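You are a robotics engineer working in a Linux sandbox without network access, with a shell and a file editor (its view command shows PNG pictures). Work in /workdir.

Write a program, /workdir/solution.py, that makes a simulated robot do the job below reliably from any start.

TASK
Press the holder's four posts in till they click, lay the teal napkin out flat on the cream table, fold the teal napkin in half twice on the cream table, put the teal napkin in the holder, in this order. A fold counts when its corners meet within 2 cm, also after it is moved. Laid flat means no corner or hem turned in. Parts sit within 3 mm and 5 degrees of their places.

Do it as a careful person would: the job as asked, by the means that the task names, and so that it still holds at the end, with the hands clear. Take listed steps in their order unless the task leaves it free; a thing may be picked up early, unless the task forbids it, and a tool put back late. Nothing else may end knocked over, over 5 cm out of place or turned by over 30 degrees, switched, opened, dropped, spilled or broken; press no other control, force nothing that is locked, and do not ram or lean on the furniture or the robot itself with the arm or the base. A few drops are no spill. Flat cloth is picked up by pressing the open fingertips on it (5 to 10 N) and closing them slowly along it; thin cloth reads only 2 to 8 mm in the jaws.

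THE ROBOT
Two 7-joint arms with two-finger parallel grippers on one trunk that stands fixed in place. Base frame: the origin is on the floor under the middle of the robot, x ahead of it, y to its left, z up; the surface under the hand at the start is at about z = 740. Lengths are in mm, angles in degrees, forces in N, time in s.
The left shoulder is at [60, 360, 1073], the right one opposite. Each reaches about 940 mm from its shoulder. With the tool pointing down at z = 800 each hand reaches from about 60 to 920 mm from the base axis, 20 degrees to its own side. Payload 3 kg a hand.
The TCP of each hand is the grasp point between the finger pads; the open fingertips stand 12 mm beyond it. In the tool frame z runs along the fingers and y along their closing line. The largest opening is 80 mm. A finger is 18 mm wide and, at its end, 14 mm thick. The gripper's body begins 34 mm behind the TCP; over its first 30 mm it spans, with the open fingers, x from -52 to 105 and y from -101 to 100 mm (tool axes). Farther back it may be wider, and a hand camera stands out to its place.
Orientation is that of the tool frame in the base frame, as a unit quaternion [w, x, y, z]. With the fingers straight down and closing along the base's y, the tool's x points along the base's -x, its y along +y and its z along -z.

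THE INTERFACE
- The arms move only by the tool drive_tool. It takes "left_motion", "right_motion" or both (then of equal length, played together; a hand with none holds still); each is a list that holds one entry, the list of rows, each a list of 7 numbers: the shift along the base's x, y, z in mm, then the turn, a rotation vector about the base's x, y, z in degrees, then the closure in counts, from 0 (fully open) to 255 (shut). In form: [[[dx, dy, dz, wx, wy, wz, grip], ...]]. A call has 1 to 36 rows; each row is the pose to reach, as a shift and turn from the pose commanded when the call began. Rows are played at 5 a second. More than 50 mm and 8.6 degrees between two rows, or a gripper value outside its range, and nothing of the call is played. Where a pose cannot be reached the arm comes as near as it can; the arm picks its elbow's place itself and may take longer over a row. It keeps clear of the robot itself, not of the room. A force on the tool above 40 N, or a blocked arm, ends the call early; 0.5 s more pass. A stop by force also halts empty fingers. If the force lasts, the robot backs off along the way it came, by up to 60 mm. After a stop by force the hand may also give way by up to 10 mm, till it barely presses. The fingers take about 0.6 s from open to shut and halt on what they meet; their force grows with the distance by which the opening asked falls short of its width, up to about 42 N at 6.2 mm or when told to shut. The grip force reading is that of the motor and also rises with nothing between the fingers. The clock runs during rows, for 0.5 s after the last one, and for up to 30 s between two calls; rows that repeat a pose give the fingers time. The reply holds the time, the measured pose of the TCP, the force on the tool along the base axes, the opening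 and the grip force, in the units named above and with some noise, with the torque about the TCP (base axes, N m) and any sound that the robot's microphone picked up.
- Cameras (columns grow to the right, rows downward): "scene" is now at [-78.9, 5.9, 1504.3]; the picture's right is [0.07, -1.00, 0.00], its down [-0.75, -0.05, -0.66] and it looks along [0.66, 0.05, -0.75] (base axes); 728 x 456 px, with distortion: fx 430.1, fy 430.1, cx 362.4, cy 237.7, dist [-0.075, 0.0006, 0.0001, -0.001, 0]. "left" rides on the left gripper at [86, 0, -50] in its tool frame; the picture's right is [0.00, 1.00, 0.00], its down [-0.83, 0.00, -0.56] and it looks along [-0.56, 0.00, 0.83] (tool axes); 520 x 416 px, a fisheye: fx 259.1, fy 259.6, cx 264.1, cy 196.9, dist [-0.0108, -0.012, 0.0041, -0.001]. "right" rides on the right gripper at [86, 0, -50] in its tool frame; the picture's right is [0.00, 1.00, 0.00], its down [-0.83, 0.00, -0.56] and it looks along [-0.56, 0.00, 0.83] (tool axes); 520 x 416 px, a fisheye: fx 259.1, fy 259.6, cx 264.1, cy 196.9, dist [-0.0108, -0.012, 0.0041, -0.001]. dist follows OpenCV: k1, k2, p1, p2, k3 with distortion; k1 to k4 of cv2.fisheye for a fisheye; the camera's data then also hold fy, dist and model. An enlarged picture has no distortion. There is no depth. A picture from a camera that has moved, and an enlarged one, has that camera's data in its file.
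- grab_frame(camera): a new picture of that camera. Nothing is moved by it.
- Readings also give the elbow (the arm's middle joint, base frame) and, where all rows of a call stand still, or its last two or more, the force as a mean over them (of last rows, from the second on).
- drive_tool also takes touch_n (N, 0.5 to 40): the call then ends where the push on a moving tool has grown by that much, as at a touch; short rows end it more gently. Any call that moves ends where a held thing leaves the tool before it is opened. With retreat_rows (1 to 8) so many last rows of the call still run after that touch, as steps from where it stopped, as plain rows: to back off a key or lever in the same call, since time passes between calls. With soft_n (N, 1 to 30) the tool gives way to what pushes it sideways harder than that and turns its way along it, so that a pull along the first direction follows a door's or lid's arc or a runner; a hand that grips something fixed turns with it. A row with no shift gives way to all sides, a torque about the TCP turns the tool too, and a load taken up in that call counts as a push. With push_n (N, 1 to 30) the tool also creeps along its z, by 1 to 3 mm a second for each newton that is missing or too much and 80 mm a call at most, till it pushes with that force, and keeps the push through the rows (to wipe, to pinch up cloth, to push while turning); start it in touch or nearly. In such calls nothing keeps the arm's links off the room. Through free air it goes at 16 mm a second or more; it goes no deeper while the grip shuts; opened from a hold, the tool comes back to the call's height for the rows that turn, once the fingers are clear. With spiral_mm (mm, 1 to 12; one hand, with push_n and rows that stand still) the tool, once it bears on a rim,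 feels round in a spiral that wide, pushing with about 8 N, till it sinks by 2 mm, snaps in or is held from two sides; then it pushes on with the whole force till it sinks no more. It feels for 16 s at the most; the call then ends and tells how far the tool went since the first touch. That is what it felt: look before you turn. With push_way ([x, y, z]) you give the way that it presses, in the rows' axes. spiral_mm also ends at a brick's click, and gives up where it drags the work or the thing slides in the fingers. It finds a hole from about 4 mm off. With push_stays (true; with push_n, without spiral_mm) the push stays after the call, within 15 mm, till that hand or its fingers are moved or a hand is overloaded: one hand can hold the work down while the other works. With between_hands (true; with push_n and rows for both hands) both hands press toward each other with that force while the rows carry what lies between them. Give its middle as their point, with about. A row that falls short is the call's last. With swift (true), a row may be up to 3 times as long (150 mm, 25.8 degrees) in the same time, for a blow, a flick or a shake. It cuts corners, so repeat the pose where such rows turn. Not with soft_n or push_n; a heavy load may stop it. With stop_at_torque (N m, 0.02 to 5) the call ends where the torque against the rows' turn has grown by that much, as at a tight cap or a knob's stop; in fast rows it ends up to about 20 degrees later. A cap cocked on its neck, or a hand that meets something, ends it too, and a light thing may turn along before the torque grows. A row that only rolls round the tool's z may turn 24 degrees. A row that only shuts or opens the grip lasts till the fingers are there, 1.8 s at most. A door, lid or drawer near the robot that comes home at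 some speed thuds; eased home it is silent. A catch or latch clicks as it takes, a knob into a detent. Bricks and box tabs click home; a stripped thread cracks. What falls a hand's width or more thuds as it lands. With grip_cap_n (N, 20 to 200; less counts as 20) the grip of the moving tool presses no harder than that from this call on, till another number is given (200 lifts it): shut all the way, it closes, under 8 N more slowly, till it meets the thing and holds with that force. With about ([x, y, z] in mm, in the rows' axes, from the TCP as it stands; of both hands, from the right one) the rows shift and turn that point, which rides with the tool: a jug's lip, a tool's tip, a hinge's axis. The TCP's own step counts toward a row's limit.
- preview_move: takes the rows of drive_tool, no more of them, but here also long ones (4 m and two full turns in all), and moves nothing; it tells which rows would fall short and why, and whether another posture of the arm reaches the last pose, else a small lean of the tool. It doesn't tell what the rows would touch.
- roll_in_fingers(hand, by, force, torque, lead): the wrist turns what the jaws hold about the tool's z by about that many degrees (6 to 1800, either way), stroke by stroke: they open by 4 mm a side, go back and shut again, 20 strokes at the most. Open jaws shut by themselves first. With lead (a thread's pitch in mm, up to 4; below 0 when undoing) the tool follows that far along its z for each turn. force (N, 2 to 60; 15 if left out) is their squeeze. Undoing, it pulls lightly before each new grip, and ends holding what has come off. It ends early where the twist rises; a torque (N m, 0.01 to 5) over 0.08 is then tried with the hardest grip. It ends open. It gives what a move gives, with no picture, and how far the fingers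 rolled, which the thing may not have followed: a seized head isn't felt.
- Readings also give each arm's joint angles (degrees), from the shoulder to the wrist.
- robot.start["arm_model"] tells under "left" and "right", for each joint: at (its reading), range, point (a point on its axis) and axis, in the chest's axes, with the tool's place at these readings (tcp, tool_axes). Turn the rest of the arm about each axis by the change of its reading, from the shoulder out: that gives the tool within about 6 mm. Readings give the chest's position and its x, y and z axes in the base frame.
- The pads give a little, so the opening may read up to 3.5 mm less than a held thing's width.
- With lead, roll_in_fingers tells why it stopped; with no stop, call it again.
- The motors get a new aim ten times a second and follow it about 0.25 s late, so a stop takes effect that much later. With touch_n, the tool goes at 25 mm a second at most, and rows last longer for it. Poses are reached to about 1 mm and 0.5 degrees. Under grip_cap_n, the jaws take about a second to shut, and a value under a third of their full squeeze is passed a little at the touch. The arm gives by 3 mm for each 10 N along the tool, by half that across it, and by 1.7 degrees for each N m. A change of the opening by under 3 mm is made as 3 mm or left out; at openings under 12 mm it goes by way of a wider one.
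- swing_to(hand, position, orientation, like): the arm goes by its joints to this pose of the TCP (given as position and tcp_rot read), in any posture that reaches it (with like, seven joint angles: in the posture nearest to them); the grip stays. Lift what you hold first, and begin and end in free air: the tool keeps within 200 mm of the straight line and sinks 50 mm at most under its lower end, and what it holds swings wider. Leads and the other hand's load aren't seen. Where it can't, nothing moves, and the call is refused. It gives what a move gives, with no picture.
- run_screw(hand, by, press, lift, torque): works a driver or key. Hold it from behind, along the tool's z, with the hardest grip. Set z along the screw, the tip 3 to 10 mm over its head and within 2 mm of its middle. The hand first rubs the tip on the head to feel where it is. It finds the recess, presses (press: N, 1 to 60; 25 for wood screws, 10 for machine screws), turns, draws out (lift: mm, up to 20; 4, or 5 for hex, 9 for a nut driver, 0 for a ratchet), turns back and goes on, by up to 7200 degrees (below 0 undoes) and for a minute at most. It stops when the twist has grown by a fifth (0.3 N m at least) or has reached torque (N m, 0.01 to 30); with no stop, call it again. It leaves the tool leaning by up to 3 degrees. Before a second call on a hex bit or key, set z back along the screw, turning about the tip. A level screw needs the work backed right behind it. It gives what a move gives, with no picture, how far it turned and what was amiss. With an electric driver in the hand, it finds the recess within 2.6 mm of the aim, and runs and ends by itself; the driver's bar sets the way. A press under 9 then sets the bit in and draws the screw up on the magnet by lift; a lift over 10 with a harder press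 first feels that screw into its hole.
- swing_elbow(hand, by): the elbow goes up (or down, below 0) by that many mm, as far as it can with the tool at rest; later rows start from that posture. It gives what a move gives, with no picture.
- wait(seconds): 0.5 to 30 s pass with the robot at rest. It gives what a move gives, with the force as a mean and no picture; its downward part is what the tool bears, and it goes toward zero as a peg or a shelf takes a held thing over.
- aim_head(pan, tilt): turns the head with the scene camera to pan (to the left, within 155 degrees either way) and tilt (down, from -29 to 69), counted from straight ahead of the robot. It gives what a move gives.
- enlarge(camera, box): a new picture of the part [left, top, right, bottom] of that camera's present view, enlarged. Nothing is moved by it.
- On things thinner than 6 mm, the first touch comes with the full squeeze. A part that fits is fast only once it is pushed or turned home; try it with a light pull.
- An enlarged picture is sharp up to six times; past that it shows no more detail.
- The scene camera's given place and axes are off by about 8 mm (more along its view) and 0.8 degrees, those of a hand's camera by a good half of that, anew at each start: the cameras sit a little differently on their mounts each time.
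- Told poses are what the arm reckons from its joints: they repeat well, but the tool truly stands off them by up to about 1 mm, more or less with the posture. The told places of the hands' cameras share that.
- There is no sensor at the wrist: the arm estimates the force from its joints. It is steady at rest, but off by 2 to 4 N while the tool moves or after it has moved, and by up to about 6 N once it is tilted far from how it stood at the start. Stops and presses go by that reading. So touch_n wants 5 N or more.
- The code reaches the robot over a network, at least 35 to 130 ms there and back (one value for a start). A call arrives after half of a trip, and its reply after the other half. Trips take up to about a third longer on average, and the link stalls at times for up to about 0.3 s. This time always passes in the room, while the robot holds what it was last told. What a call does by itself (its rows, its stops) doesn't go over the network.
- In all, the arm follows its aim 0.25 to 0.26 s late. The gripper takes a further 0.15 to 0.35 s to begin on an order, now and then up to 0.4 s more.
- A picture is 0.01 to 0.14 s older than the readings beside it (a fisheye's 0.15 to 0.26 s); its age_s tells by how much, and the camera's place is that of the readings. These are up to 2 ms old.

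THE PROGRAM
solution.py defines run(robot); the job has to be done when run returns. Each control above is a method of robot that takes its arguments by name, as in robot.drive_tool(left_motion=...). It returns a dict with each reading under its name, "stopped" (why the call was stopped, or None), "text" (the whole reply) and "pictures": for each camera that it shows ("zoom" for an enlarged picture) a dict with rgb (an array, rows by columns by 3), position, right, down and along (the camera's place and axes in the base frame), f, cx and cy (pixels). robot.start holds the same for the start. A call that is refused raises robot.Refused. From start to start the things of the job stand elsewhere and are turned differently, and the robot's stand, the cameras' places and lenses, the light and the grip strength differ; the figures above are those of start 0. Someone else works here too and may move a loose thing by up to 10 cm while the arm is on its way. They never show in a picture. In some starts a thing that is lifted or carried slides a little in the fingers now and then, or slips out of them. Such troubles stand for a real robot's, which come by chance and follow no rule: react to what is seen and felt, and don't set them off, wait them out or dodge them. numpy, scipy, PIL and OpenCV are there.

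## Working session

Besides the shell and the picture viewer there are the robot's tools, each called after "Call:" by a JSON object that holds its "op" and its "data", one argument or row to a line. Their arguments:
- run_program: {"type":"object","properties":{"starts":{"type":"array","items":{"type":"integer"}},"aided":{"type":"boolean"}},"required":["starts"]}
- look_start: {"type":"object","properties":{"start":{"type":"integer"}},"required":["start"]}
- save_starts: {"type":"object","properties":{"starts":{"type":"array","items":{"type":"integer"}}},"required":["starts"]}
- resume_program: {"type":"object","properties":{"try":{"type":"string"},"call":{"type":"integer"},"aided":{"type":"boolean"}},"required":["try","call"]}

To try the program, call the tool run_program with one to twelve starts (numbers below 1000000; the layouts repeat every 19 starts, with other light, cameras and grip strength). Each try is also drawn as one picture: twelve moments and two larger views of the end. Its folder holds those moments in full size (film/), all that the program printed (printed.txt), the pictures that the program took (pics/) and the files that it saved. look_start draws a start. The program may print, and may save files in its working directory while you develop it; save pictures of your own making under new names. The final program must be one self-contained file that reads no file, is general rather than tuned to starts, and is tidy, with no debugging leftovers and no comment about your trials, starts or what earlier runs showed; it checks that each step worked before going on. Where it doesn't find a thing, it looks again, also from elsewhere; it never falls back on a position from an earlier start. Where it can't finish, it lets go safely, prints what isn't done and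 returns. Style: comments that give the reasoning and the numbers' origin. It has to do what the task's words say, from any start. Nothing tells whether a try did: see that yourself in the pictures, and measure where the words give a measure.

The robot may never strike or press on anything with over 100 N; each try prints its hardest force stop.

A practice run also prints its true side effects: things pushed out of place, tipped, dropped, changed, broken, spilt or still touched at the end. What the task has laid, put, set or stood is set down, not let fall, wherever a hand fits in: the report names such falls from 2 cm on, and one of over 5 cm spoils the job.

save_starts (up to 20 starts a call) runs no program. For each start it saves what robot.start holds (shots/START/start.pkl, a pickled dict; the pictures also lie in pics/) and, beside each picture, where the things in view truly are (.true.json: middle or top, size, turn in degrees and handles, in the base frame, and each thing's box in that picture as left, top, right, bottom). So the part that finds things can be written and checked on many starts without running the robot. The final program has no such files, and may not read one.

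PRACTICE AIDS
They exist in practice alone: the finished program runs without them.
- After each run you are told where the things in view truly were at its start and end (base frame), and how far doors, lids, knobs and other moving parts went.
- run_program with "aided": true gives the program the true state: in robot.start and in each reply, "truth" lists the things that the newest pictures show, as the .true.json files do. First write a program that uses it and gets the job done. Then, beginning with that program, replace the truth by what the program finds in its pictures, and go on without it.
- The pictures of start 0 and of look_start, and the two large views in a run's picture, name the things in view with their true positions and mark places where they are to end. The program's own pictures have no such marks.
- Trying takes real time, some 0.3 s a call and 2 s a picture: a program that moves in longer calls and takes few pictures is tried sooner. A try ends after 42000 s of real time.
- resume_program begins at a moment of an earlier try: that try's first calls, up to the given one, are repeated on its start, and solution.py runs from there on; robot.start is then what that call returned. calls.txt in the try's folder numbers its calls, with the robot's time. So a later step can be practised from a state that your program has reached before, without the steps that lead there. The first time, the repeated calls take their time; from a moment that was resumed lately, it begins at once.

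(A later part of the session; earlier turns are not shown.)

```bash
cd /workdir; cat src/g_napkin.py src/z11.py src/z8.py src/z1.py src/zdev.py; cat src/c_room.py
```

```text
# ---- Steps 2 to 4: the napkin ----

RAKE_JAWS = 54.0
RAKE_PUSH = 9.0
RAKED = 47.0
INSET = 14.0
SHORT = 0.0
ARC = ((0.06, 35), (0.2, 88), (0.38, 132), (0.55, 139), (0.75, 102), (0.92, 45), (1, 10))


class Napkin:
    """Lays the napkin flat, folds it twice and puts it in the holder."""

    def __init__(self, room):
        self.room, self.rig, self.hands = room, room.rig, Hands(room)
        self.near = room.table[0] - TABLE_SIZE[0] / 2
        self.lane = 0.0

    def find_lane(self):
        """The middle of the strip of table between holder and block on which the work is done."""
        right = placed(rectangle(HOLDER_SIDE, HOLDER_SIDE), self.room.holder)[:, 1].max()
        left = placed(rectangle(*BLOCK_SIZE), self.room.block)[:, 1].min()
        self.lane = min(right + 280, max((right + left) / 2, left - 225))

    def see(self, tag=""):
        room = self.room
        room.park()
        view = room.look_closely(placed(rectangle(640, 680), (self.near + 290, self.lane, 0)))
        outline = Outline(view, room.cream["scene"], room.table)
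        keep(room, tag, view); log("SEE", tag, outline.found and (outline.box, round(outline.length), round(outline.width), round(outline.fill, 3), outline.tips), devtruth(self.rig, "teal napkin"), "t", self.rig.now["time_s"])  # DEV
        return outline

    def lay_way(self, hold, end, angle, length, way=1):
        """The way that lays a cloth of that hanging length down behind the hands, which stop at `end`.

        The hem first touches on a slope of 1 in 3, so it trails and cannot tuck under.
        """
        ahead = way * heading(angle)
        marks = ((-length - 125, length + 8), (-length + 5, length - 35), (-35, 30), (0, 8))
        return [hold.poses(end + s * ahead, TOUCH_Z + z, angle) for s, z in marks]

    def rake(self, places, inward):
        """Pinches for {hand: place on an edge}: one finger stands on the cloth, the other rakes the edge up to it."""
        return {hand: Pinch(place + (RAKED - RAKE_JAWS / 2) * inward, angle_of(inward) + 90, RAKE_JAWS, inward, push=RAKE_PUSH)
                for hand, place in places.items()}

    def take(self, outline, pinches, poses):
        """Makes the pinches, each set right by its hand's own look; the corrections, or None if they failed."""
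        if not self.hands.hover(pinches, poses):
            log("  hover failed", self.hands.poses())  # DEV
            return None
        shifts = {}
        for hand, pinch in pinches.items():
            view = self.room.look(hand)
            shifts[hand], agreement = outline.shift_to(view, self.room.cream[hand], pinch.place)
            keep(self.room, "hover", view, hand); log("  shift", hand, shifts[hand], round(agreement, 2))  # DEV
        if not self.hands.pinch({hand: pose.moved(at(shifts[hand], 0)) for hand, pose in poses.items()}):
            self.hands.let_go(iron=True)
            return None
        return shifts

    def fold_over(self, targets, leans):
        """Carries the raked edge over to {hand: place of the opposite edge} and lets it unroll there."""
        starts = self.hands.poses()
        ahead = unit(sum(targets[h] - starts[h].p[:2] for h in HANDS))
        ends = {h: targets[h] - (RAKED + SHORT) * ahead for h in HANDS}
        way = []
        for t, z in ARC:
            places = {h: at(starts[h].p[:2] + t * (ends[h] - starts[h].p[:2]), TOUCH_Z + z) for h in HANDS}
            options = {h: [Pose(places[h], starts[h].yaw, lean) for lean in leans[h]] for h in HANDS}
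            way.append({h: next((pose for pose in options[h] if reaches(h, pose)), options[h][-1]) for h in HANDS})
        done = self.hands.carry(way, 110)
        log("  over", done, *self.hands.poses().values(), devtruth(self.rig, "teal napkin"), [self.rig.now[h + "_elbow"] for h in HANDS])  # DEV
        self.hands.unroll(ahead)
        return done

    def sides_of(self, outline):
        """The corners of the outline's box: near right, far right, far left, near left."""
        turn = wrap(outline.box[2], 90)
        size = (outline.length, outline.width)[::1 if abs(outline.box[2]) < 45 else -1]
        return placed(rectangle(*size), (*outline.box[:2], turn)), heading(turn)

    def fold_first(self, outline):
        (near_right, far_right, far_left, near_left), ahead = self.sides_of(outline)
        inset = INSET * left_of(ahead)
        pinches = self.rake({"left": far_left - inset, "right": far_right + inset}, -ahead)
        plan = self.hands.plan(pinches, lambda hold: [True])
        shifts = plan and self.take(outline, pinches, plan[1])
        if shifts is None:
            return False
        return self.fold_over({"left": near_left - inset + shifts["left"], "right": near_right + inset + shifts["right"]},
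                              dict.fromkeys(HANDS, [(0, 0), (10, 0)]))

    def fold_second(self, outline):
        (near_right, far_right, far_left, near_left), ahead = self.sides_of(outline)
        insets = {"left": INSET * ahead, "right": -(INSET + 12) * ahead}
        pinches = self.rake({"left": near_right + insets["left"], "right": far_right + insets["right"]}, left_of(ahead))
        poses = {"left": Pose(at(pinches["left"].place, TOUCH_Z), angle_of(ahead)),
                 "right": tilted(at(pinches["right"].place, TABLE_Z + dip(18)), angle_of(ahead) + 180, 18)}
        shifts = self.take(outline, pinches, poses)
        if shifts is None:
            return False
        targets = {"left": near_left, "right": far_left}
        return self.fold_over({h: targets[h] + insets[h] + shifts[h] for h in HANDS},
                              {"left": [(20, 0), (12, 0), (0, 0)],
                               "right": [(-18, 0), (-9, 0), (0, 0), (0, 8), (0, 16), (0, 24), (0, 32)]})
def crease(n,pinches,middle,angle):
    half=NAPKIN/2; H=n.hands
    def route(hold):
        lay=n.lay_way(hold,middle+(half/2-20)*heading(angle),angle,half-5); start=middle-(half/2+145)*heading(angle)
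        return [hold.poses(hold.middle+t*(start-hold.middle),TOUCH_Z+half+20,hold.angle+t*(angle-hold.angle)) for t in (0,.25,.5,.75,1)]+lay
    plan=H.plan(pinches,route)
    if plan is None or not H.hover(pinches,plan[1]): log('no plan',plan); return False
    if not H.pinch(plan[1]): H.let_go(iron=True); return False
    [n.rig.look(h) for h in HANDS]
    way=route(Hold(H.poses())); H.carry(way[:5],120,rest=4); log(' hang',devtruth(n.rig,'teal napkin')); n.rig.look('scene')
    H.carry(way[5:],110); H.let_go(dict.fromkeys(HANDS,pinches['left'].jaws/2*heading(angle))); return True
J1,OFF,J2,P2=64,5,68,10
def run(robot):
    room=Room(robot); restore(room); n=Napkin(room); n.find_lane(); rig=room.rig
    C=corners(rig)[:,:2]; s=sorted(C,key=lambda c:-c[1]); a,b=(s[0]+s[1])/2,(s[2]+s[3])/2; u=unit(a-b); b=a-368*u
    crease(n,{'left':Pinch(a-9*u+(OFF,0),angle_of(u),J1),'right':Pinch(b+9*u+(OFF,0),angle_of(u),J1)},np.array([580.,n.lane-5]),-45.)
    o=n.see('fold1'); C=corners(rig)[:,:2]; hem=C.mean(0); u=heading(o.box[2]-90)
    crease(n,{'left':Pinch(hem+16*u,angle_of(u),J2,push=P2),'right':Pinch(hem+164*u,angle_of(u),J2,push=P2)},np.array([600.,150]),0.)
    n.see('fold2')
def run(robot):
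    room=Room(robot); restore(room); n=Napkin(room); n.find_lane(); log('lane',n.lane,n.near)
    o=n.see('flat'); n.fold_first(o); o=n.see('fold1'); n.fold_second(o); n.see('fold2')
def run(robot):
    t0=time.time()
    room=Room(robot)
    try:
        ok=room.survey() or room.survey()
        log('survey',ok,room.table,room.holder,room.block,room.rig.now['time_s'])
        Posts(room).run()
        log('posts done',room.rig.now['time_s'])
        aside=np.array([np.clip(room.holder[0],room.table[0]-195,660), room.table[1]-495+142, 90*round(room.holder[2]/90)])
        print('aside',room.slide_holder(aside))
    except Trouble as e:
        print('trouble',e)
    room.park(); room.look('scene')
    pickle.dump(dict(mount=room.rig.mount,cream=room.cream,table=room.table,holder=room.holder,block=room.block,home=room.home,seated=room.seated),open('state.pkl','wb'))
    print(room.seated, round(time.time()-t0), room.rig.now['time_s'])
SAVED=[]
def nap(rig):
    t=rig.now.get('truth') or []; t=t['things'] if isinstance(t,dict) else t
    return next((x for x in t if x['name']=='teal napkin'),None)
def corners(rig):
    n=nap(rig); return None if n is None else np.array(n['own_corners'])
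def keep(room,tag,v,camera='scene'):
    SAVED.append(dict(tag=tag,camera=camera,picture=v.picture,mount=room.rig.mount[camera],cream=room.cream[camera],truth=nap(room.rig),table=room.table,holder=room.holder,block=room.block))
    pickle.dump(SAVED,open('seen.pkl','wb'))
def dump_state(room):
    pickle.dump(dict(mount=room.rig.mount,cream=room.cream,table=room.table,holder=room.holder,block=room.block,home=room.home,seated=room.seated),open('state.pkl','wb'))
def restore(room):
    import base64
    s=pickle.loads(base64.b64decode(STATE)); room.rig.mount.update(s.pop('mount')); room.__dict__.update(s); dump_state(room)
# ---- The work place ----

PARK = {"left": Pose([430.0, 380.0, 1250.0]), "right": Pose([430.0, -330.0, 1250.0])}  # out of the head's view
PARK_JOINTS = (0, -33, 0, 124, 0, 89, 0)
TRAVEL_Z = 890.0    # a carried post's foot then clears the other posts and the crumpled napkin (about 830)
POST_JAWS = 32.0    # leaves 9 mm a side round a post
HOLDER_GRIP_Z = 792.0   # the TCP at a seated post: the hand's body is then 13 mm over the others
# The hand's body with its camera, and the wrist above it (tool axes), from the robot's description.
HAND_BODY = np.array([[x, y, z] for x, y in ((-40, -101), (-40, 101), (40, 101), (110, 25), (110, -25), (40, -101))
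                      for z in (-34, -100)] + [[-55, 0, -200], [55, 0, -200], [0, 55, -200], [0, -55, -200]], float)


class Room:
    """What is known of the table and the rigid things on it, and safe ways round them."""

    def __init__(self, robot):
        self.rig = Rig(robot)
        self.cream = {}
        self.table = self.holder = self.block = None
        self.seated = set()     # the holder's holes that have their posts
        self.home = None        # where the holder stood before it was slid anywhere

    # -- moving --

    def wall_gap(self, pose):
        """How far the hand stays inside the table's left, far and right edges, where walls and counter stand."""
        body = pose.p + HAND_BODY @ pose.rot.T
        u = heading(self.table[2])
        own = (body[:, :2] - self.table[:2]) @ np.array([u, left_of(u)]).T
        return min(TABLE_SIZE[0] / 2 - own[:, 0].max(), TABLE_SIZE[1] / 2 - np.abs(own[:, 1]).max())

    def pose_at(self, hand, p, prefer=None, turns=range(-180, 181, 5), tilts=(0,), spare=0.0):
        """A pose at p that reach and walls allow, turned and tilted as little as may be; or None."""
        prefer = bearing(hand, p) if prefer is None else prefer
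        for tilt in tilts:
            poses = [tilted(p, prefer + turn, tilt) for turn in turns]
            poses = [pose for pose in poses if reaches(hand, pose, spare) and self.wall_gap(pose) > -10]
            if poses:
                return min(poses, key=lambda pose: abs(pose.yaw - prefer) - 4 * min(self.wall_gap(pose), 10))
        return None

    def travel(self, hand, goal, height=TRAVEL_Z, **options):
        """Up, across and down to a pose. False if the hand was stopped or fell short."""
        start = self.rig.pose(hand)
        way = [goal]
        if goal.p[2] < height:
            way.insert(0, goal.at_height(height))
        if start.p[2] < height - 3:
            way.insert(0, start.at_height(height))
        if dist(start.p[:2], goal.p[:2]) < 25 and abs(start.yaw - goal.yaw) < 10:
            way = [goal]
        reply = self.rig.follow({hand: way}, **options)
        self.mind_elbow(hand)
        return not reply["stopped"] and dist(self.rig.pose(hand).p, goal.p) < 8

    def mind_elbow(self, hand):
        """Untwists the left arm when its elbow, some 70 mm thick, strays toward the wall."""
        if hand == "left" and self.rig.now["left_elbow"][1] > self.table[1] + TABLE_SIZE[1] / 2 - 115:
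            pose, joints = self.rig.pose(hand), list(self.rig.now["left_joint angles"])
            joints[0], joints[2] = -bearing(hand, pose.p), 0.0
            self.rig.swing(hand, pose, joints)

    def park(self, hands=HANDS):
        """Takes the hands out of the head's view; by the joints, which also resets the elbows."""
        away = {h: self.rig.pose(h) for h in hands if dist(self.rig.pose(h).p, PARK[h].p) > 10}
        # Such a swing may sink by 50 mm.
        low = {h: pose.at_height(TRAVEL_Z + 55) for h, pose in away.items() if pose.p[2] < TRAVEL_Z + 50}
        if low:
            self.rig.go(low)
        for hand in away:
            self.rig.swing(hand, PARK[hand], PARK_JOINTS)

    def settle(self, hand, goal):
        """Takes out the millimetre or two by which a long move ends off its goal."""
        for _ in range(3):
            if dist(self.rig.pose(hand).p, goal.p) > 0.5:
                self.rig.go({hand: goal}, rest=1)

    # -- looking --

    def look_closely(self, outline):
        """An enlarged view from the head of that outline on the table."""
        return self.rig.enlarge(self.look("scene"), [at(p, TABLE_Z) for p in outline])

    def look(self, camera):
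        view = self.rig.look(camera)
        if camera not in self.cream:
            # Before the table is found: the part ahead of the robot that any table it works at covers.
            area = (placed(rectangle(450, 750), (675, 75, 0)) if self.table is None
                    else placed(rectangle(*TABLE_SIZE), self.table))
            self.cream[camera] = cream_of(view, area)
        return view

    def find_things(self):
        """Table, holder and block from the head's camera, turning the head if one is missing."""
        for pan, tilt in ((8, 44), (20, 52), (-8, 52), (8, 36)):
            if dist(self.rig.now["head pan, tilt"], (pan, tilt)) > 1:
                self.rig.note(self.rig.robot.aim_head(pan=pan, tilt=tilt))
            view, cream = self.look("scene"), self.cream["scene"]
            table = find_table(view, cream)
            holder = None if table is None else find_holder(view, cream, table)
            block = None if holder is None else find_block(view, cream, table, holder)
            if block is not None:
                self.table, self.holder, self.block = table, holder, block
                return view
        raise Trouble("the table, the holder or the posts' block was not found")

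    def survey(self):
        """Finds the things, and the cameras' mount errors from the holder's holes seen from several sides."""
        self.park()
        scene = self.find_things()
        sightings = []

        def sight(camera, view):
            holder = find_holder(view, self.cream[camera], self.table)
            if holder is not None:
                holder[2] = self.holder[2] + wrap(holder[2] - self.holder[2], 90)
                if dist(holder[:2], self.holder[:2]) < 60:
                    sightings.extend((camera, view.picture, k, view.project(at(place, HOLDER_Z)))
                                     for k, place in holes_in(view, holder).items())

        sight("scene", self.rig.enlarge(scene, [at(p, HOLDER_Z) for p in placed(rectangle(400, 400), self.holder)]))
        for hand in HANDS:
            away = heading(bearing(hand, self.holder))
            short = max(0.0, dist(self.holder[:2], SHOULDER[hand][:2]) - 720)
            spot = self.holder[:2] - away * short
            spot[1] = max(spot[1], self.table[1] - TABLE_SIZE[1] / 2 + 150)
            for turn, z in ((40, 950), (-35, 1000), (-115, 1000)):
                self.travel(hand, Pose(at(spot, z), angle_of(away) + turn * SIDE[hand], away * min(short / 8, 15)), rest=1)
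                sight(hand, self.look(hand))
            self.park([hand])
        if min(sum(s[0] == camera for s in sightings) for camera in self.rig.mount) < 3:
            return False
        mounts, holder = fit_mounts(sightings, self.holder)
        self.rig.mount.update(mounts)
        self.find_things()
        if dist(holder[:2], self.holder[:2]) < 8:
            self.holder = holder
        return True

    def refind_holder(self):
        """The holder's pose anew from the head, with its holes keeping their numbers."""
        self.park()
        holder = find_holder(self.look("scene"), self.cream["scene"], self.table)
        if holder is None:
            raise Trouble("the holder is no longer to be seen")
        holder[2] = self.holder[2] + wrap(holder[2] - self.holder[2], 90)
        self.holder = holder

    def refind_block(self):
        """The block's pose anew from the head, unless the closer look before still agrees with that."""
        self.park()
        block = find_block(self.look("scene"), self.cream["scene"], self.table, self.holder)
        if block is not None and dist(block[:2], self.block[:2]) > 18:
            self.block = np.r_[block[:2], self.block[2] + wrap(block[2] - self.block[2], 180)]

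    def grip_post(self, hand, pose, foot_z):
        """Shuts the jaws on the upright post near that pose, after a last look; False if it isn't there."""
        self.travel(hand, pose.at_height(foot_z + POST_LENGTH + 47), opening=POST_JAWS, rest=1)
        place, score = find_upright_post(self.look(hand), self.cream[hand], pose.p, foot_z, 16.0)
        if score < POST_SEEN:
            return False
        pose = Pose(at(place, pose.p[2]), pose.yaw, pose.lean)
        above = pose.at_height(foot_z + POST_LENGTH + TIP + 6)
        self.rig.go({hand: above})
        self.settle(hand, above)
        self.rig.go({hand: pose}, touch_n=8)
        if self.rig.pose(hand).p[2] < above.p[2] - 15:     # past the post's top, so it is between the fingers
            self.settle(hand, pose)
            self.rig.set_jaws([hand], 0.0, rows=2)
        log("  grip", hand, pose, "w", self.rig.width(hand), "t", self.rig.now["time_s"])  # DEV
        if not self.holds_post(hand):
            self.let_go_post(hand)
        return self.holds_post(hand)

    def holds_post(self, hand):
        return abs(self.rig.width(hand) - 2 * POST_RADIUS) < 3.0

    def let_go_post(self, hand):
        self.rig.set_jaws([hand], POST_JAWS, rows=3)
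        self.rig.go({hand: self.rig.pose(hand).at_height(TRAVEL_Z)}, speed=150)

    def slide_holder(self, goal, near=10.0, square=5.0):
        """Slides the holder by a seated post to within `near` mm and `square` degrees of a pose."""
        for _ in range(6):
            self.refind_holder()
            self.home = self.holder if self.home is None else self.home
            log("  slide: holder", self.holder, "goal", goal, devtruth(self.rig, "napkin holder"), "t", self.rig.now["time_s"])  # DEV
            if dist(self.holder[:2], goal[:2]) < near and abs(self.holder[2] - goal[2]) < square:
                return True
            move = next(filter(None, (self.holder_move(hand, self.holder + part * (goal - self.holder))
                                      for part in (1.0, 0.5) for hand in HANDS[::-1])), None)
            if move is None:
                return False
            hand, start, end = move
            if self.grip_post(hand, start, POST_FOOT_Z):
                self.rig.go({hand: end}, speed=60)
                log("    slid", start, end, self.rig.force(hand), self.rig.now[hand + "_ft_torque"])  # DEV
                self.let_go_post(hand)
        return False

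    def holder_move(self, hand, goal):
        """(hand, pose at a post, pose at that post's goal), or None.

        A round post turns in the jaws under about 0.25 N m, so the one is taken about which the
        table's friction has the least moment: in line with the shift, or off it to suit the turn.
        """
        shift, turn = goal[:2] - self.holder[:2], goal[2] - self.holder[2]
        spin = 103.0 ** 2 * math.radians(turn)      # friction acts 103 mm from such a square's middle on average

        def moment(k):
            arms = [placed(HOLES[k], pose) - pose[:2] for pose in (self.holder, goal)]
            return max(abs(spin - left_of(arm) @ shift) for arm in arms)

        for k in sorted(self.seated, key=moment):
            here, there = (at(placed(HOLES[k], pose), HOLDER_GRIP_Z) for pose in (self.holder, goal))
            for swing in sorted(range(-100, 101, 10), key=abs):
                yaw = bearing(hand, here) + swing - turn / 2
                ends = Pose(here, yaw), Pose(there, yaw + turn)
                if all(reaches(hand, pose, 5.0) and self.wall_gap(pose) > 5 for pose in ends):
                    return (hand, *ends)
        return None

    def sight_block(self):
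        """The block's exact pose from close by; if it has been moved, the head finds it again."""
        for _ in range(3):
            spot = at(self.block, 915.0)
            spot[1] = min(spot[1], self.table[1] + TABLE_SIZE[1] / 2 - 115)
            spot[:2] = within_reach("left", spot, 750.0)
            along = wrap(self.block[2], 180)
            pose = self.pose_at("left", spot, along, tilts=(0, -15))
            if pose is not None and self.travel("left", pose, rest=1):
                view, cream = self.look("left"), self.cream["left"]
                rough = find_block(view, cream, self.table, self.holder)
                if rough is not None:
                    rough[2] = self.block[2] + wrap(rough[2] - self.block[2], 180)
                    exact = refine_block(view, cream, rough)
                    near = dist(rough[:2], self.block[:2]) < 40
                    self.block = rough if exact is None else exact
                    if exact is not None and near:
                        return
                    continue
            self.refind_block()
        raise Trouble("the posts' block could not be made out")

    def teal_on_table(self, view, camera, chart):
        """The chart's cells where this view shows the napkin."""
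        teal = view.sample(chart.grid(TABLE_Z + 1), tints(view, self.cream[camera]))[..., 0] < -0.15
        return teal & seen(view, chart.grid(TABLE_Z)) & chart.mask(placed(rectangle(*TABLE_SIZE), self.table))

    def level_at(self, p):
        """The height of what lies under a place: the holder's top or the table's."""
        outline = placed(rectangle(HOLDER_SIDE, HOLDER_SIDE), self.holder).astype(np.float32)
        return HOLDER_Z if cv2.pointPolygonTest(outline, (float(p[0]), float(p[1])), False) > 0 else TABLE_Z

    def free_table(self, chart):
        """The chart's cells of the table that the holder and the block leave free."""
        return (chart.mask(placed(rectangle(*TABLE_SIZE), self.table))
                & ~chart.mask(placed(rectangle(HOLDER_SIDE, HOLDER_SIDE), self.holder))
                & ~chart.mask(placed(rectangle(*BLOCK_SIZE), self.block)))


def within_reach(hand, p, radius):
    """The level place nearest to p that lies within that radius of the hand's shoulder."""
    out = np.asarray(p[:2]) - SHOULDER[hand][:2]
    return SHOULDER[hand][:2] + unit(out) * min(np.linalg.norm(out), radius)
```

```bash
cd /workdir; cat src/lg.sh; src/lg.sh runs/031_start9 1,30p 330; python -c "import mujoco" ; nproc; python - <<'E'
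import pickle
s=pickle.load(open('runs/031_start9/seen.pkl','rb'))
print(s[-1]['truth'])
E
```

```text
#!/bin/bash
# usage: lg.sh RUNDIR [sed range | -N for tail] [width] [extra grep -v]
f() { grep -v "ELBOW\|   holder \[\|mounts\|   block \[\|   post \[\|as was asked\|   bar \|   lying \[${4:+\|$4}" $1/log.txt | sed 's/; the commanded pose.*{/ {/; s/stopped in //; s/ lean \[ *-\?0\.[0-9]* *-\?0\.[0-9]* *\]//g; s/np.float64//g; s/array//g; s/\.0\b//g; s/  */ /g' | cut -c1-${3:-150}; }
if [[ $2 == -* ]]; then f "$@" | tail $2; else f "$@" | sed -n "${2:-1,40}p"; fi
2
{'name': 'teal napkin', 'centre': [614.0, 153.0, 745.0], 'corners': [[524.0, 61.0, 766.0], [702.0, 67.0, 747.0], [705.0, 249.0, 755.0], [527.0, 250.0, 741.0]], 'top_z': 767.0, 'own_corners': [[551.0, 261.0, 741.0], [527.0, 250.0, 741.0], [508.0, 217.0, 743.0], [514.0, 211.0, 741.0]], 'lies_open': 0.27}sed: -e expression #1, char 6: extra characters after command
```

```bash
cd /workdir; src/lg.sh runs/031_start9 1,30 330; ls runs/031_start9/pics | head -20
```

```text
 pinch <[585.9 246.5 752. ] yaw -90> <[ 583.5 -103.5 753.9] yaw 90 lean [ -0.1 -15. ]> z [753.8 755.9] F [6. 6.2] w [2.2, 8.4] t 797.2
 hang [([[559, 390, 794], [292, 136, 774], [297, 113, 790], [560, 363, 794]], 0.12, 966)]
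SEE fold1 (([588.4, 80.1, 42.9]), 383, 200, (0.923), [C[781 136], C[671 261], t[402 28], t[ 525 -107]]) [([[671, 280, 743], [392, 34, 741], [397, 5, 743], [665, 269, 741]], 0.52, 757)] t 819
 pinch <[542.1 135.3 752. ] yaw -47> <[642.8 26.8 752. ] yaw 133> z [754.3 754.1] F [11.8 8.7] w [2.9, 2.5] t 841.4
 hang [([[372, 253, 792], [349, 251, 795], [364, 218, 774], [367, 207, 772]], 0.06, 972)]
SEE fold2 (([619.3, 152.5, 1.2]), 214, 199, (0.911), [C[711 247], t[545 242], t[516 200], t[534 70], t[597 58], t[648 58], C[717 77]]) [([[551, 261, 741], [527, 250, 741], [508, 217, 743], [514, 211, 741]], 0.27, 767)] t 862.9
510_zoom.json
510_zoom.png
518_left.json
518_left.png
519_right.json
519_right.png
521_scene.json
521_scene.png
528_scene.json
528_scene.png
529_zoom.json
529_zoom.png
537_left.json
537_left.png
538_right.json
538_right.png
540_scene.json
540_scene.png
547_scene.json
547_scene.png
```

```bash
cd /workdir; cat > src/z12.py <<'E'
def hems(rig):
    C=corners(rig)[:,:2]; s=sorted(C,key=lambda c:-c[1]); return {'left':sorted(s[:2],key=lambda c:c[0]),'right':sorted(s[2:],key=lambda c:c[0])}
def run(robot):
    room=Room(robot); restore(room); n=Napkin(room); n.find_lane(); rig=room.rig; H=n.hands
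    n.see('flat')
    tests=[(68,0,8,7),(68,4,7,7),(68,8,9,7),(56,4,8,7),(56,8,7,7),(62,4,9,7),(62,8,8,7),(78,4,7,7),(78,8,9,7),(68,4,8,4),(68,8,7,4),(68,8,9,12)]
    for J,o,k,push in tests:
        hm=hems(rig); pin={}; U={}
        for h in HANDS:
            a,b=hm[h]; u=U[h]=unit(b-a); inward=-SIDE[h]*left_of(u)
            pin[h]=Pinch(b-u*(16-k)*23.25+SIDE[h]*o*u+inward*(20 if h=='left' else 45),angle_of(u)+90,J,push=push)
        poses={h:Pose(at(pin[h].place,TOUCH_Z),wrap(pin[h].angle,180)%180-(180 if h=='left' else 0)) for h in HANDS}
        H.pinches=pin
        rig.go({h:p.at_height(800) for h,p in poses.items()},opening=J,rest=1) if rig.pose('left').p[2]<900 else H.hover(pin,poses)
        H.pinch(poses); rig.wait(0.5)
        h2=hems(rig); out=[]
        for h in HANDS:
            p=rig.pose(h).p[:2]; 
            near=(h2[h][0]-hm[h][0])@U[h]; far=-(h2[h][1]-hm[h][1])@U[h]
            out.append(f"{h} off {SIDE[h]*o:+.0f} len {dist(*hm[h]):.0f} draw near {near:.0f} far {far:.0f} err {near-far+2*SIDE[h]*o:+.0f} w {rig.width(h)}")
        if (J,o) in((68,4),(78,8)): rig.look('left'); rig.look('scene')
        rig.go({h:p.moved(6*UP) for h,p in poses.items()},speed=60)
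        H.press(5); H.work_jaws({h:min(J+6,80) for h in HANDS},{h:np.zeros(2) for h in HANDS},6,push_n=5,push_way=STRAIGHT_DOWN); H.shift(45*UP,speed=80)
        log('T',J,k,push,*out,'top',nap(rig)['top_z'])
    n.see('end')
E
python src/build.py z12.py state=016_start9
```

```text
1689 lines
```

Call:
{"op": "resume_program", "data": {
  "try": "runs/020_start9",
  "call": 451,
  "aided": true
}}

```text
start 9: the program ran to its end; ended at 1166 s after 157 calls; force stops 0; side effects: none; picture: runs/032_start9/film.png
truly, at the start (base frame, mm): napkin holder middle [627.0, -216.0, 749.0], turned -7.0 degrees; beech post middle [588.0, 363.0, 778.0], turned -69.0 degrees; beech post middle [634.0, 382.0, 778.0], turned -69.0 degrees; beech post middle [681.0, 400.0, 778.0], turned -69.0 degrees; beech post middle [727.0, 418.0, 778.0], turned -69.0 degrees; teal napkin middle [584.0, 126.0, 763.0], its own corners [[520.0, 113.0, 741.0], [644.0, 35.0, 742.0], [511.0, 170.0, 769.0], [506.0, 239.0, 741.0]], 17% lying open; cream table top [670.0, 20.0, 740.0], turned -90.0 degrees; holder top [627.0, -216.0, 758.0], turned -7.0 degrees; drilled block middle [658.0, 391.0, 749.0], turned -69.0 degrees
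truly, at the end (base frame, mm): napkin holder middle [621.0, -335.0, 749.0], turned -3.0 degrees; beech post middle [615.0, -457.0, 779.0], turned -163.0 degrees; beech post middle [743.0, -341.0, 779.0], turned -154.0 degrees; beech post middle [500.0, -329.0, 779.0], turned -118.0 degrees; beech post middle [627.0, -213.0, 779.0], turned -163.0 degrees; teal napkin middle [558.0, 74.0, 744.0], its own corners [[460.0, 278.0, 743.0], [378.0, -76.0, 744.0], [700.0, -120.0, 743.0], [714.0, 242.0, 741.0]], 78% lying open; cream table top [670.0, 20.0, 740.0], turned -90.0 degrees; holder top [621.0, -335.0, 758.0], turned -3.0 degrees; drink can ring pull middle [603.0, -623.0, 1024.0], turned to -0.0 degrees (shut 0.0, open 100.0); drink can middle [598.0, -620.0, 968.0], turned -120.0 degrees
truly, parts that move: drink can ring pull turns from 0 (shut) to 100 (open) degrees: -0 at the start, -0 to -0 on the way, -0 at the end
```

```bash
cd /workdir; R=$(ls -d runs/* | tail -1); src/lg.sh $R 1,40 200 " pinch"; ls $R/pics | grep png
```

```text
SEE flat (([586.7, 68.7, -0.9]), 376, 372, (0.961), [C[761 242], C[410 240], C[405 -92], C[ 761 -108]]) [([[397, 253, 743], [396, -95, 741], [761, -115, 741], [765, 258, 741]], 0.97, 754)] t 783
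T 68 8 7 left off +0 len 368 draw near 30 far 26 err +4 w 8.7 right off -0 len 366 draw near 30 far 34 err -4 w 2.2 top 758
T 68 7 7 left off +4 len 342 draw near 31 far 5 err +34 w 2.5 right off -4 len 328 draw near 30 far 32 err -10 w 2.4 top 766
T 68 9 7 left off +8 len 338 draw near 31 far 36 err +11 w 2.7 right off -8 len 302 draw near 37 far 1 err +20 w 2.2 top 758
 stop: row 7 (left hand): the held thing left the tool {'left': <[560.1 227.5 754. ] yaw -90>, 'right': <[531.7 -60.6 753.9] yaw 88>}
T 56 8 7 left off +4 len 339 draw near 27 far 16 err +19 w 2.2 right off -4 len 310 draw near 22 far -1 err +15 w 2 top 761
T 56 7 7 left off +8 len 314 draw near 24 far -3 err +43 w 2.1 right off -8 len 317 draw near 50 far -6 err +40 w 2 top 757
T 62 9 7 left off +4 len 322 draw near 28 far 23 err +13 w 2.9 right off -4 len 322 draw near 27 far 33 err -14 w 2.2 top 758
T 62 8 7 left off +8 len 335 draw near 43 far 41 err +18 w 2.2 right off -8 len 302 draw near 14 far -1 err -1 w 2.5 top 761
T 78 7 7 left off +4 len 270 draw near 41 far -9 err +58 w 2.9 right off -4 len 320 draw near 23 far 23 err -8 w 2 top 761
T 78 9 7 left off +8 len 281 draw near 49 far 36 err +28 w 2.7 right off -8 len 319 draw near 31 far 32 err -17 w 2.7 top 764
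T 68 8 4 left off +4 len 250 draw near 3 far 15 err -3 w 2.2 right off -4 len 326 draw near 36 far 21 err +7 w 2 top 762
T 68 7 4 left off +8 len 265 draw near 40 far -6 err +62 w 2.9 right off -8 len 312 draw near 23 far 4 err +3 w 2.4 top 767
T 68 9 12 left off +8 len 269 draw near 28 far 22 err +22 w 2.2 right off -8 len 322 draw near 36 far 22 err -2 w 2.2 top 763
SEE end (([569.8, 68.4, 81.7]), 373, 331, (0.875), [C[711 227], t[609 241], t[550 250], C[470 264], C[390 -75], C[ 700 -115]]) [([[460, 278, 743], [378, -76, 744], [700, -120, 743], [714, 242, 741]], 
510_zoom.png
511_scene.png
512_zoom.png
533_left.png
534_scene.png
624_left.png
625_scene.png
639_left.png
640_scene.png
672_scene.png
673_zoom.png
```

```bash
cd /workdir; python src/sheet.py runs/032_start9 3 520 533_left 534_scene 624_left 512_zoom 640_scene 673_zoom
```

```text
Traceback (most recent call last):
  File "/workdir/src/sheet.py", line 19, in <module>
    H=max(int(i.shape[0]*min(W/i.shape[1],W*A/i.shape[0])) for i in ims)+1
      ~~~^^^^^^^^^^^^^^^^^^^^^^^^^^^^^^^^^^^^^^^^^^^^^^^^^^^^^^^^^^^^^^^
ValueError: max() iterable argument is empty
```

View /workdir/v/a.png

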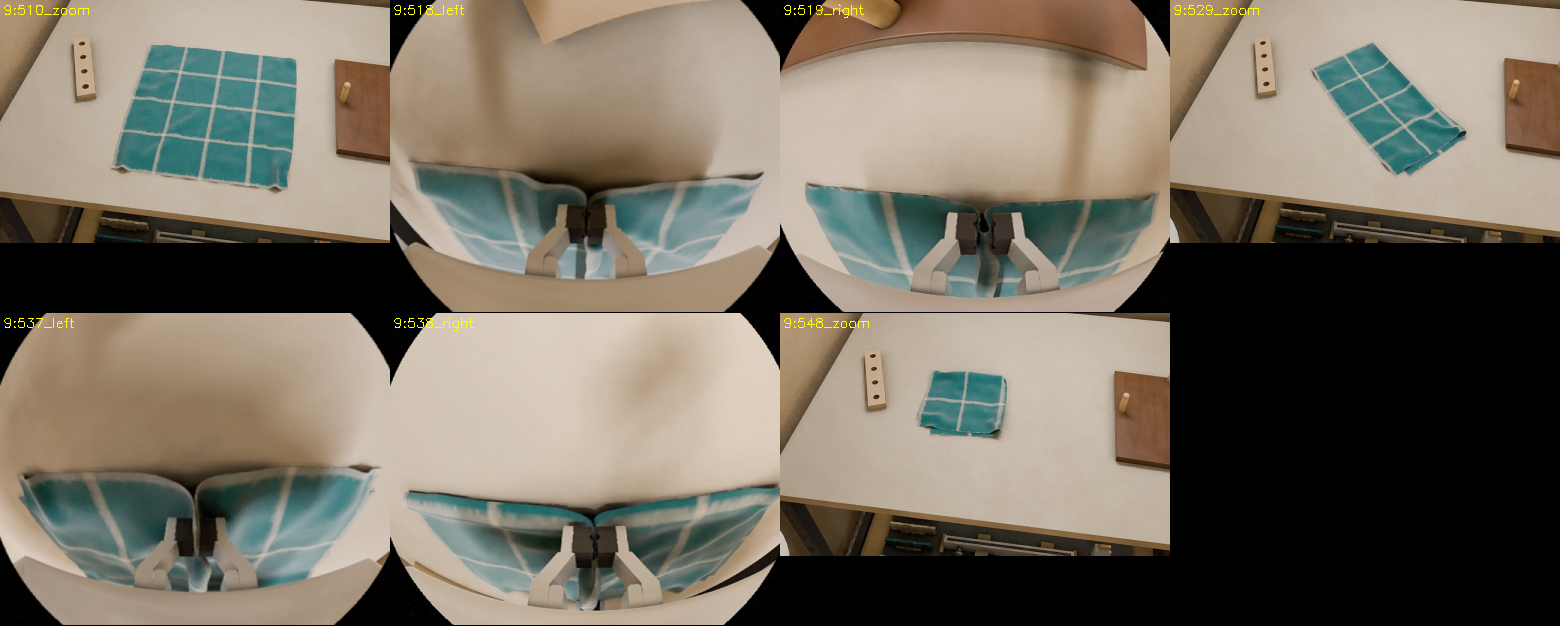

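```bash
cd /workdir; cat src/sheet.py | head -16; python src/sheet.py 032 3 520 533_left 534_scene 624_left 512_zoom 640_scene 673_zoom
```

```text
import sys,glob,cv2,numpy as np,os
# usage: sheet.py runglob cols width [filters...]
run=sys.argv[1]; cols=int(sys.argv[2]); W=int(sys.argv[3]); flt=sys.argv[4:]
fs=[]
for d in sorted(glob.glob(f'/workdir/runs/{run}*') if '_start' not in run else glob.glob(f'/workdir/runs/{run}')):
    fs+=sorted(glob.glob(d+'/pics/*.png'))+sorted(f for f in glob.glob(d+'/*.png')+glob.glob(d+'/*/*.png')+glob.glob(d+'/*.jpg') if 'film' not in f and '/pics/' not in f)
fs=[f for f in fs if '/pics/000_' not in f]
def ok(f):
    b=os.path.basename(f)
    for x in flt:
        if '-' in x and x.replace('-','').isdigit():
            lo,hi=map(int,x.split('-')); n=b.split('_')[0]
            if n.isdigit() and lo<=int(n)<=hi and '/pics/' in f: return True
        elif x in b: return True
    return not flt
fs=[f for f in fs if ok(f)]
6 pictures
```

View /workdir/v/a.png

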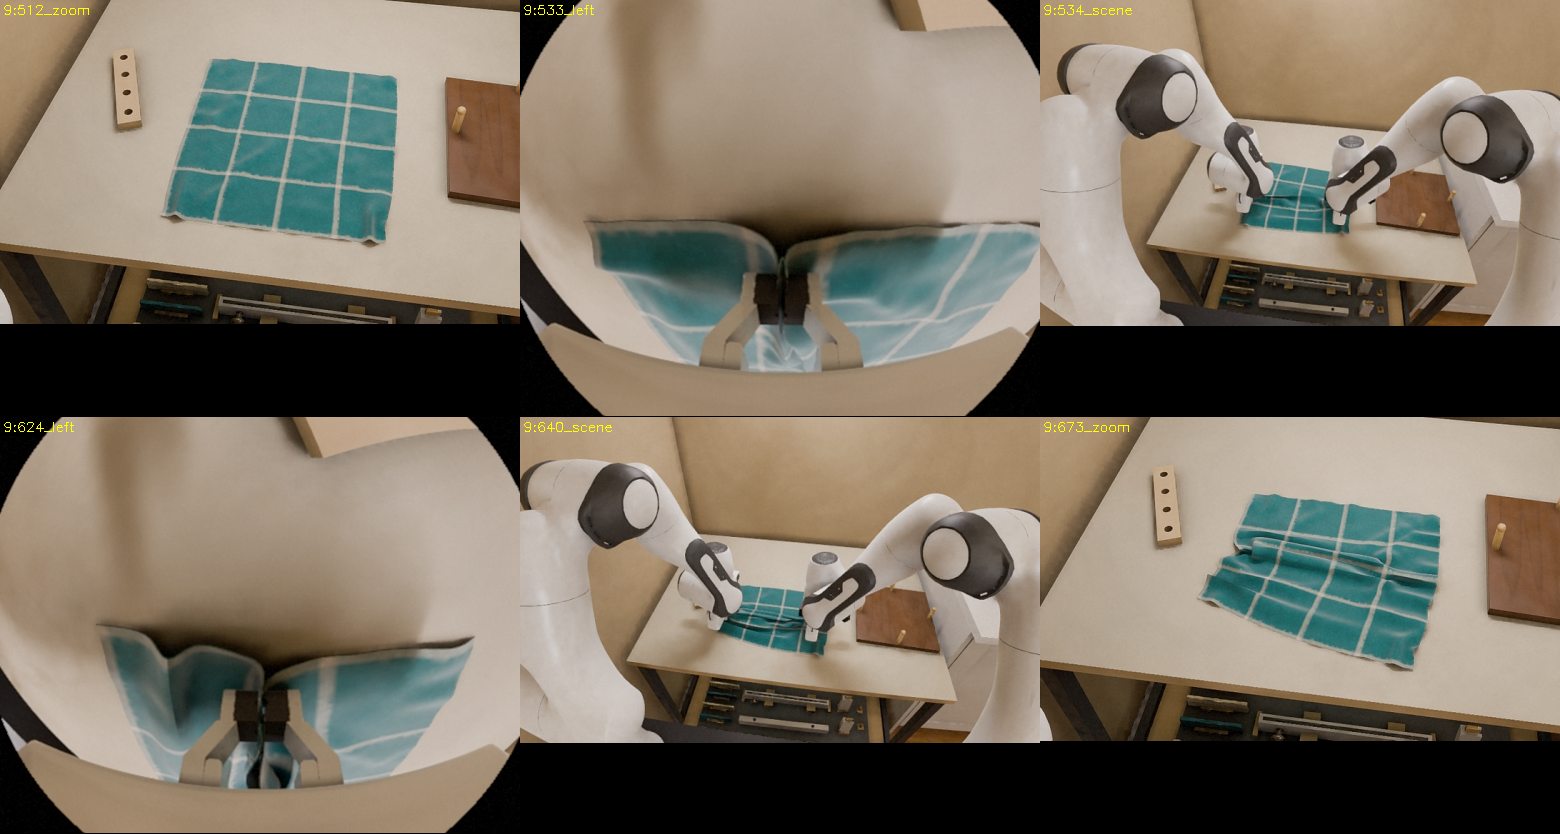

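```bash
cd /workdir; cat > src/z11.py <<'E'
def crease(n,pinches,middle,angle):
    half=NAPKIN/2; H=n.hands
    def route(hold):
        lay=n.lay_way(hold,middle+(half/2-20)*heading(angle),angle,half-5); start=middle-(half/2+145)*heading(angle)
        return [hold.poses(hold.middle+t*(start-hold.middle),TOUCH_Z+half+20,hold.angle+t*(angle-hold.angle)) for t in (0,.25,.5,.75,1)]+lay
    plan=H.plan(pinches,route)
    if plan is None or not H.hover(pinches,plan[1]): log('no plan',plan); return False
    if not H.pinch(plan[1]): H.let_go(iron=True); return False
    [n.rig.look(h) for h in HANDS]
    way=route(Hold(H.poses())); H.carry(way[:5],120,rest=4); C=corners(n.rig); log(' hang side',(C[:,:2]-middle)@left_of(heading(angle)),'z',C[:,2],[n.rig.width(h) for h in HANDS]); n.rig.look('scene')
    H.carry(way[5:],110); H.let_go(dict.fromkeys(HANDS,pinches['left'].jaws/2*heading(angle))); return True
J1,O1,J2,O2,P2=56,0,56,0,10
def run(robot):
    room=Room(robot); restore(room); n=Napkin(room); n.find_lane(); rig=room.rig
    C=corners(rig)[:,:2]; s=sorted(C,key=lambda c:-c[1]); fl,fr=max(s[:2],key=lambda c:c[0]),max(s[2:],key=lambda c:c[0]); a,b=(s[0]+s[1])/2,(s[2]+s[3])/2; u=unit(a-b)
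    crease(n,{'left':Pinch(a-20*u+(O1,0),angle_of(u),J1),'right':Pinch(b+40*u-(O1,0),angle_of(u),J1)},np.array([580.,n.lane-5]),-45.)
    o=n.see('fold1'); C=corners(rig)[:,:2]; hem=C.mean(0); d=max((p-q for p in C for q in C),key=lambda v:v@(1,1)); u=heading(o.box[2]-90); v=left_of(u)
    crease(n,{'left':Pinch(hem+16*u+O2*v,angle_of(u),J2,push=P2),'right':Pinch(hem+160*u-O2*v,angle_of(u),J2,push=P2)},np.array([600.,150]),0.)
    n.see('fold2')
E
python src/build.py z11.py state=016_start9
```

```text
1683 lines
```

Call:
{"op": "resume_program", "data": {
  "try": "runs/020_start9",
  "call": 451,
  "aided": true
}}

```text
start 9: the program ran to its end; ended at 863 s after 37 calls; force stops 0; side effects: none; picture: runs/033_start9/film.png
truly, at the start (base frame, mm): napkin holder middle [627.0, -216.0, 749.0], turned -7.0 degrees; beech post middle [588.0, 363.0, 778.0], turned -69.0 degrees; beech post middle [634.0, 382.0, 778.0], turned -69.0 degrees; beech post middle [681.0, 400.0, 778.0], turned -69.0 degrees; beech post middle [727.0, 418.0, 778.0], turned -69.0 degrees; teal napkin middle [584.0, 126.0, 763.0], its own corners [[520.0, 113.0, 741.0], [644.0, 35.0, 742.0], [511.0, 170.0, 769.0], [506.0, 239.0, 741.0]], 17% lying open; cream table top [670.0, 20.0, 740.0], turned -90.0 degrees; holder top [627.0, -216.0, 758.0], turned -7.0 degrees; drilled block middle [658.0, 391.0, 749.0], turned -69.0 degrees
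truly, at the end (base frame, mm): napkin holder middle [621.0, -335.0, 749.0], turned -3.0 degrees; beech post middle [615.0, -457.0, 779.0], turned -163.0 degrees; beech post middle [743.0, -341.0, 779.0], turned -154.0 degrees; beech post middle [500.0, -329.0, 779.0], turned -118.0 degrees; beech post middle [627.0, -213.0, 779.0], turned -163.0 degrees; teal napkin middle [594.0, 129.0, 747.0], its own corners [[521.0, 223.0, 741.0], [505.0, 228.0, 744.0], [481.0, 131.0, 752.0], [499.0, 104.0, 741.0]], 29% lying open; cream table top [670.0, 20.0, 740.0], turned -90.0 degrees; holder top [621.0, -335.0, 758.0], turned -3.0 degrees; drink can ring pull middle [603.0, -623.0, 1024.0], turned to -0.0 degrees (shut 0.0, open 100.0); drink can middle [598.0, -620.0, 968.0], turned -120.0 degrees
truly, parts that move: drink can ring pull turns from 0 (shut) to 100 (open) degrees: -0 at the start, -0 to -0 on the way, -0 at the end
```

```bash
cd /workdir; R=$(ls -d runs/* | tail -1); src/lg.sh $R 1,40 260; python src/sheet.py ${R#runs/} 4 390 left right zoom
```

```text
 stop: row 2 (right hand): the held thing left the tool {'left': <[580.6 235.7 765. ] yaw -90>, 'right': <[579.6 -64.9 765. ] yaw 90>}
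 pinch <[580.9 235.5 752. ] yaw -90> <[578.8 -65. 752. ] yaw 90> z [753.8 753.8] F [6.6 7.9] w [2, 1.8] t 802.6
 hang side [ 174.4 -189. -193.3 170.9] z [774. 777. 775. 777.] [2, 1.8]
SEE fold1 (([573.7, 72.8, 44. ]), 376, 196, (0.938), [C[643 254], C[383 10], C[ 512 -113], C[764 130]]) [([[641, 273, 745], [378, 15, 744], [375, 12, 743], [642, 270, 742]], 0.51, 753)] t 824.4
 pinch <[520.1 131. 752. ] yaw -46> <[620.2 27.5 752. ] yaw 134> z [754.2 754.1] F [10.6 11.6] w [2, 2.5] t 841.1
 hang side [ 70. 82. 1. -24.] z [778. 777. 741. 741.] [2, 2.5]
SEE fold2 (([600.9, 122.8, -85.3]), 223, 221, (0.802), [C[693 236], t[512 217], t[495 121], t[521 52], t[572 13], t[709 66]]) [([[521, 223, 741], [505, 228, 744], [481, 131, 752], [499, 104, 741]], 0.29, 770)] t 862.9
7 pictures
```

View /workdir/v/a.png

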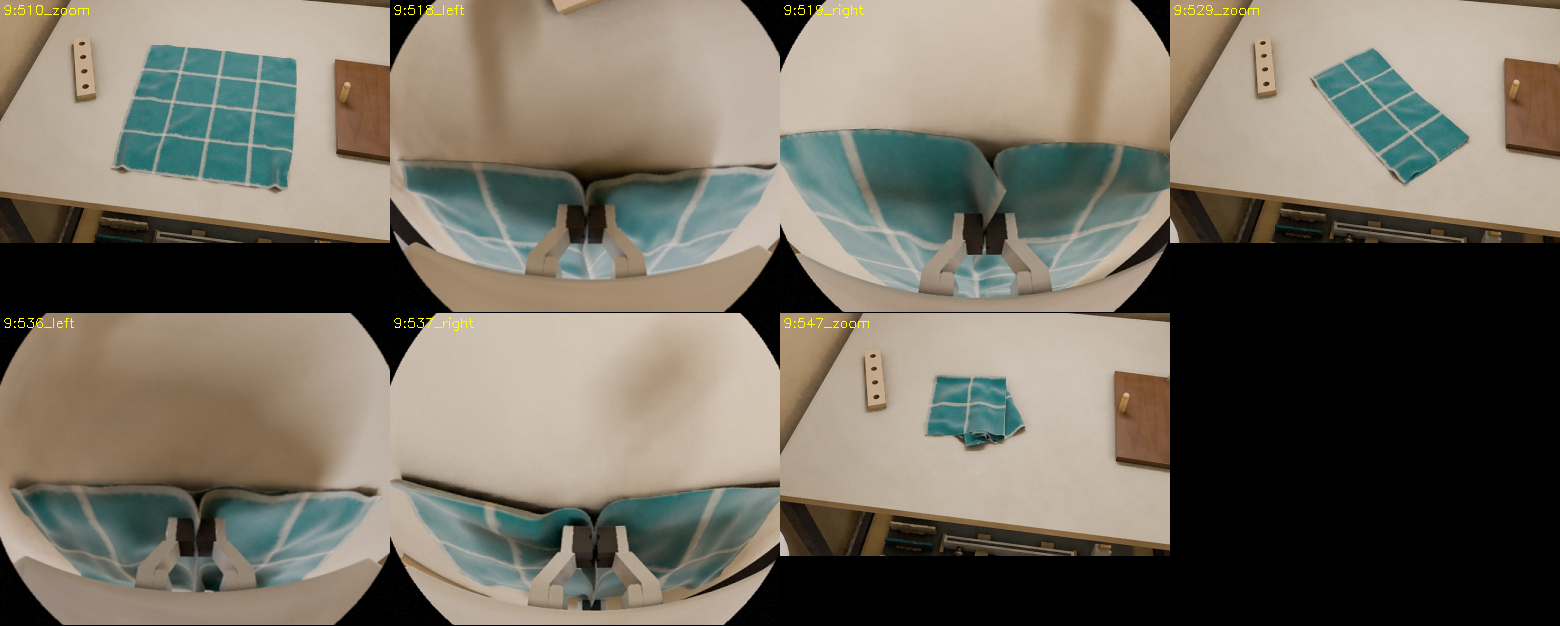

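```bash
cd /workdir; grep -n "" runs/033_start9/calls.txt | sed -n '526,533p' | cut -c1-110; cat > src/z12.py <<'E'
def run(robot):
    room=Room(robot); restore(room); n=Napkin(room); n.find_lane(); rig=room.rig; H=n.hands
    for J,push,k,ins in [(56,25,-4,16),(56,17,4,16),(68,25,0,16)]:
        C=corners(rig)[:,:2]; a=C[np.argsort(C[:,0])]; a,b=a[:2].mean(0),a[2:].mean(0); v=unit(b-a); u=-left_of(v)
        p={-4:a+93*v,4:b-93*v,0:(a+b)/2}[k]
        pin={'left':Pinch(p+ins*u,angle_of(u),J,push=push)}; poses={'left':Pose(at(pin['left'].place,TOUCH_Z),angle_of(u))}
        H.hover(pin,poses); H.pinch(poses); H.shift(25*UP,rest=2); rig.look('left'); log('T',J,push,rig.width('left'),corners(rig).tolist())
        H.shift(-34*UP); H.let_go()
E
python src/build.py z12.py state=016_start9
```

```text
1672 lines
```

Call:
{"op": "resume_program", "data": {
  "try": "runs/033_start9",
  "call": 529,
  "aided": true
}}

```text
refused: call: 1 to 488 in that try
```

```bash
cd /workdir; R=$(ls -d runs/* | tail -1); src/lg.sh $R 1,40 200; python src/sheet.py ${R#runs/} 3 420 left
```

```text
 stop: row 2 (right hand): the held thing left the tool {'left': <[580.6 235.7 765. ] yaw -90>, 'right': <[579.6 -64.9 765. ] yaw 90>}
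 pinch <[580.9 235.5 752. ] yaw -90> <[578.8 -65. 752. ] yaw 90> z [753.8 753.8] F [6.6 7.9] w [2, 1.8] t 802.6
 hang side [ 174.4 -189. -193.3 170.9] z [774. 777. 775. 777.] [2, 1.8]
SEE fold1 (([573.7, 72.8, 44. ]), 376, 196, (0.938), [C[643 254], C[383 10], C[ 512 -113], C[764 130]]) [([[641, 273, 745], [378, 15, 744], [375, 12, 743], [642, 270, 742]], 0.51, 753)] t 824.4
 pinch <[520.1 131. 752. ] yaw -46> <[620.2 27.5 752. ] yaw 134> z [754.2 754.1] F [10.6 11.6] w [2, 2.5] t 841.1
 hang side [ 70. 82. 1. -24.] z [778. 777. 741. 741.] [2, 2.5]
SEE fold2 (([600.9, 122.8, -85.3]), 223, 221, (0.802), [C[693 236], t[512 217], t[495 121], t[521 52], t[572 13], t[709 66]]) [([[521, 223, 741], [505, 228, 744], [481, 131, 752], [499, 104, 741]], 0.
2 pictures
```

View /workdir/v/a.png

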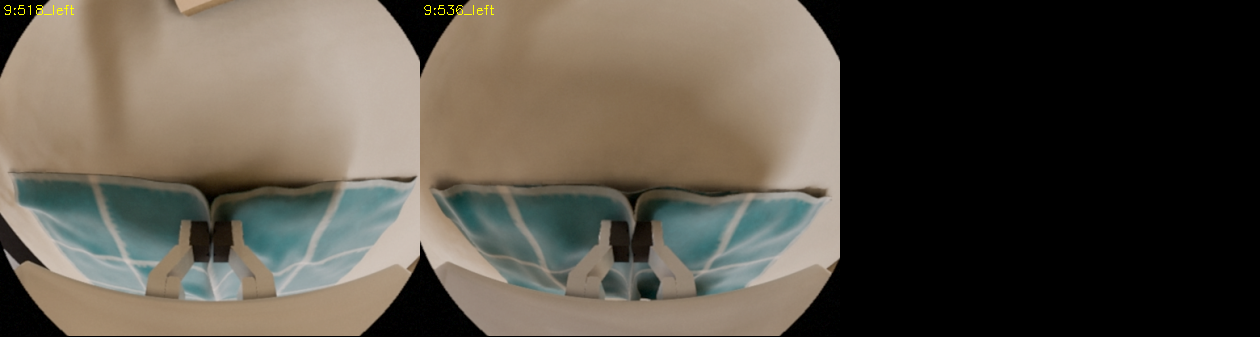

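```bash
cd /workdir; grep -n "enlarge" runs/033_start9/calls.txt | tail -3 | cut -c1-110
```

```text
451:451 783.0 s enlarge
470:470 824.6 s enlarge
488:488 863.1 s enlarge
```

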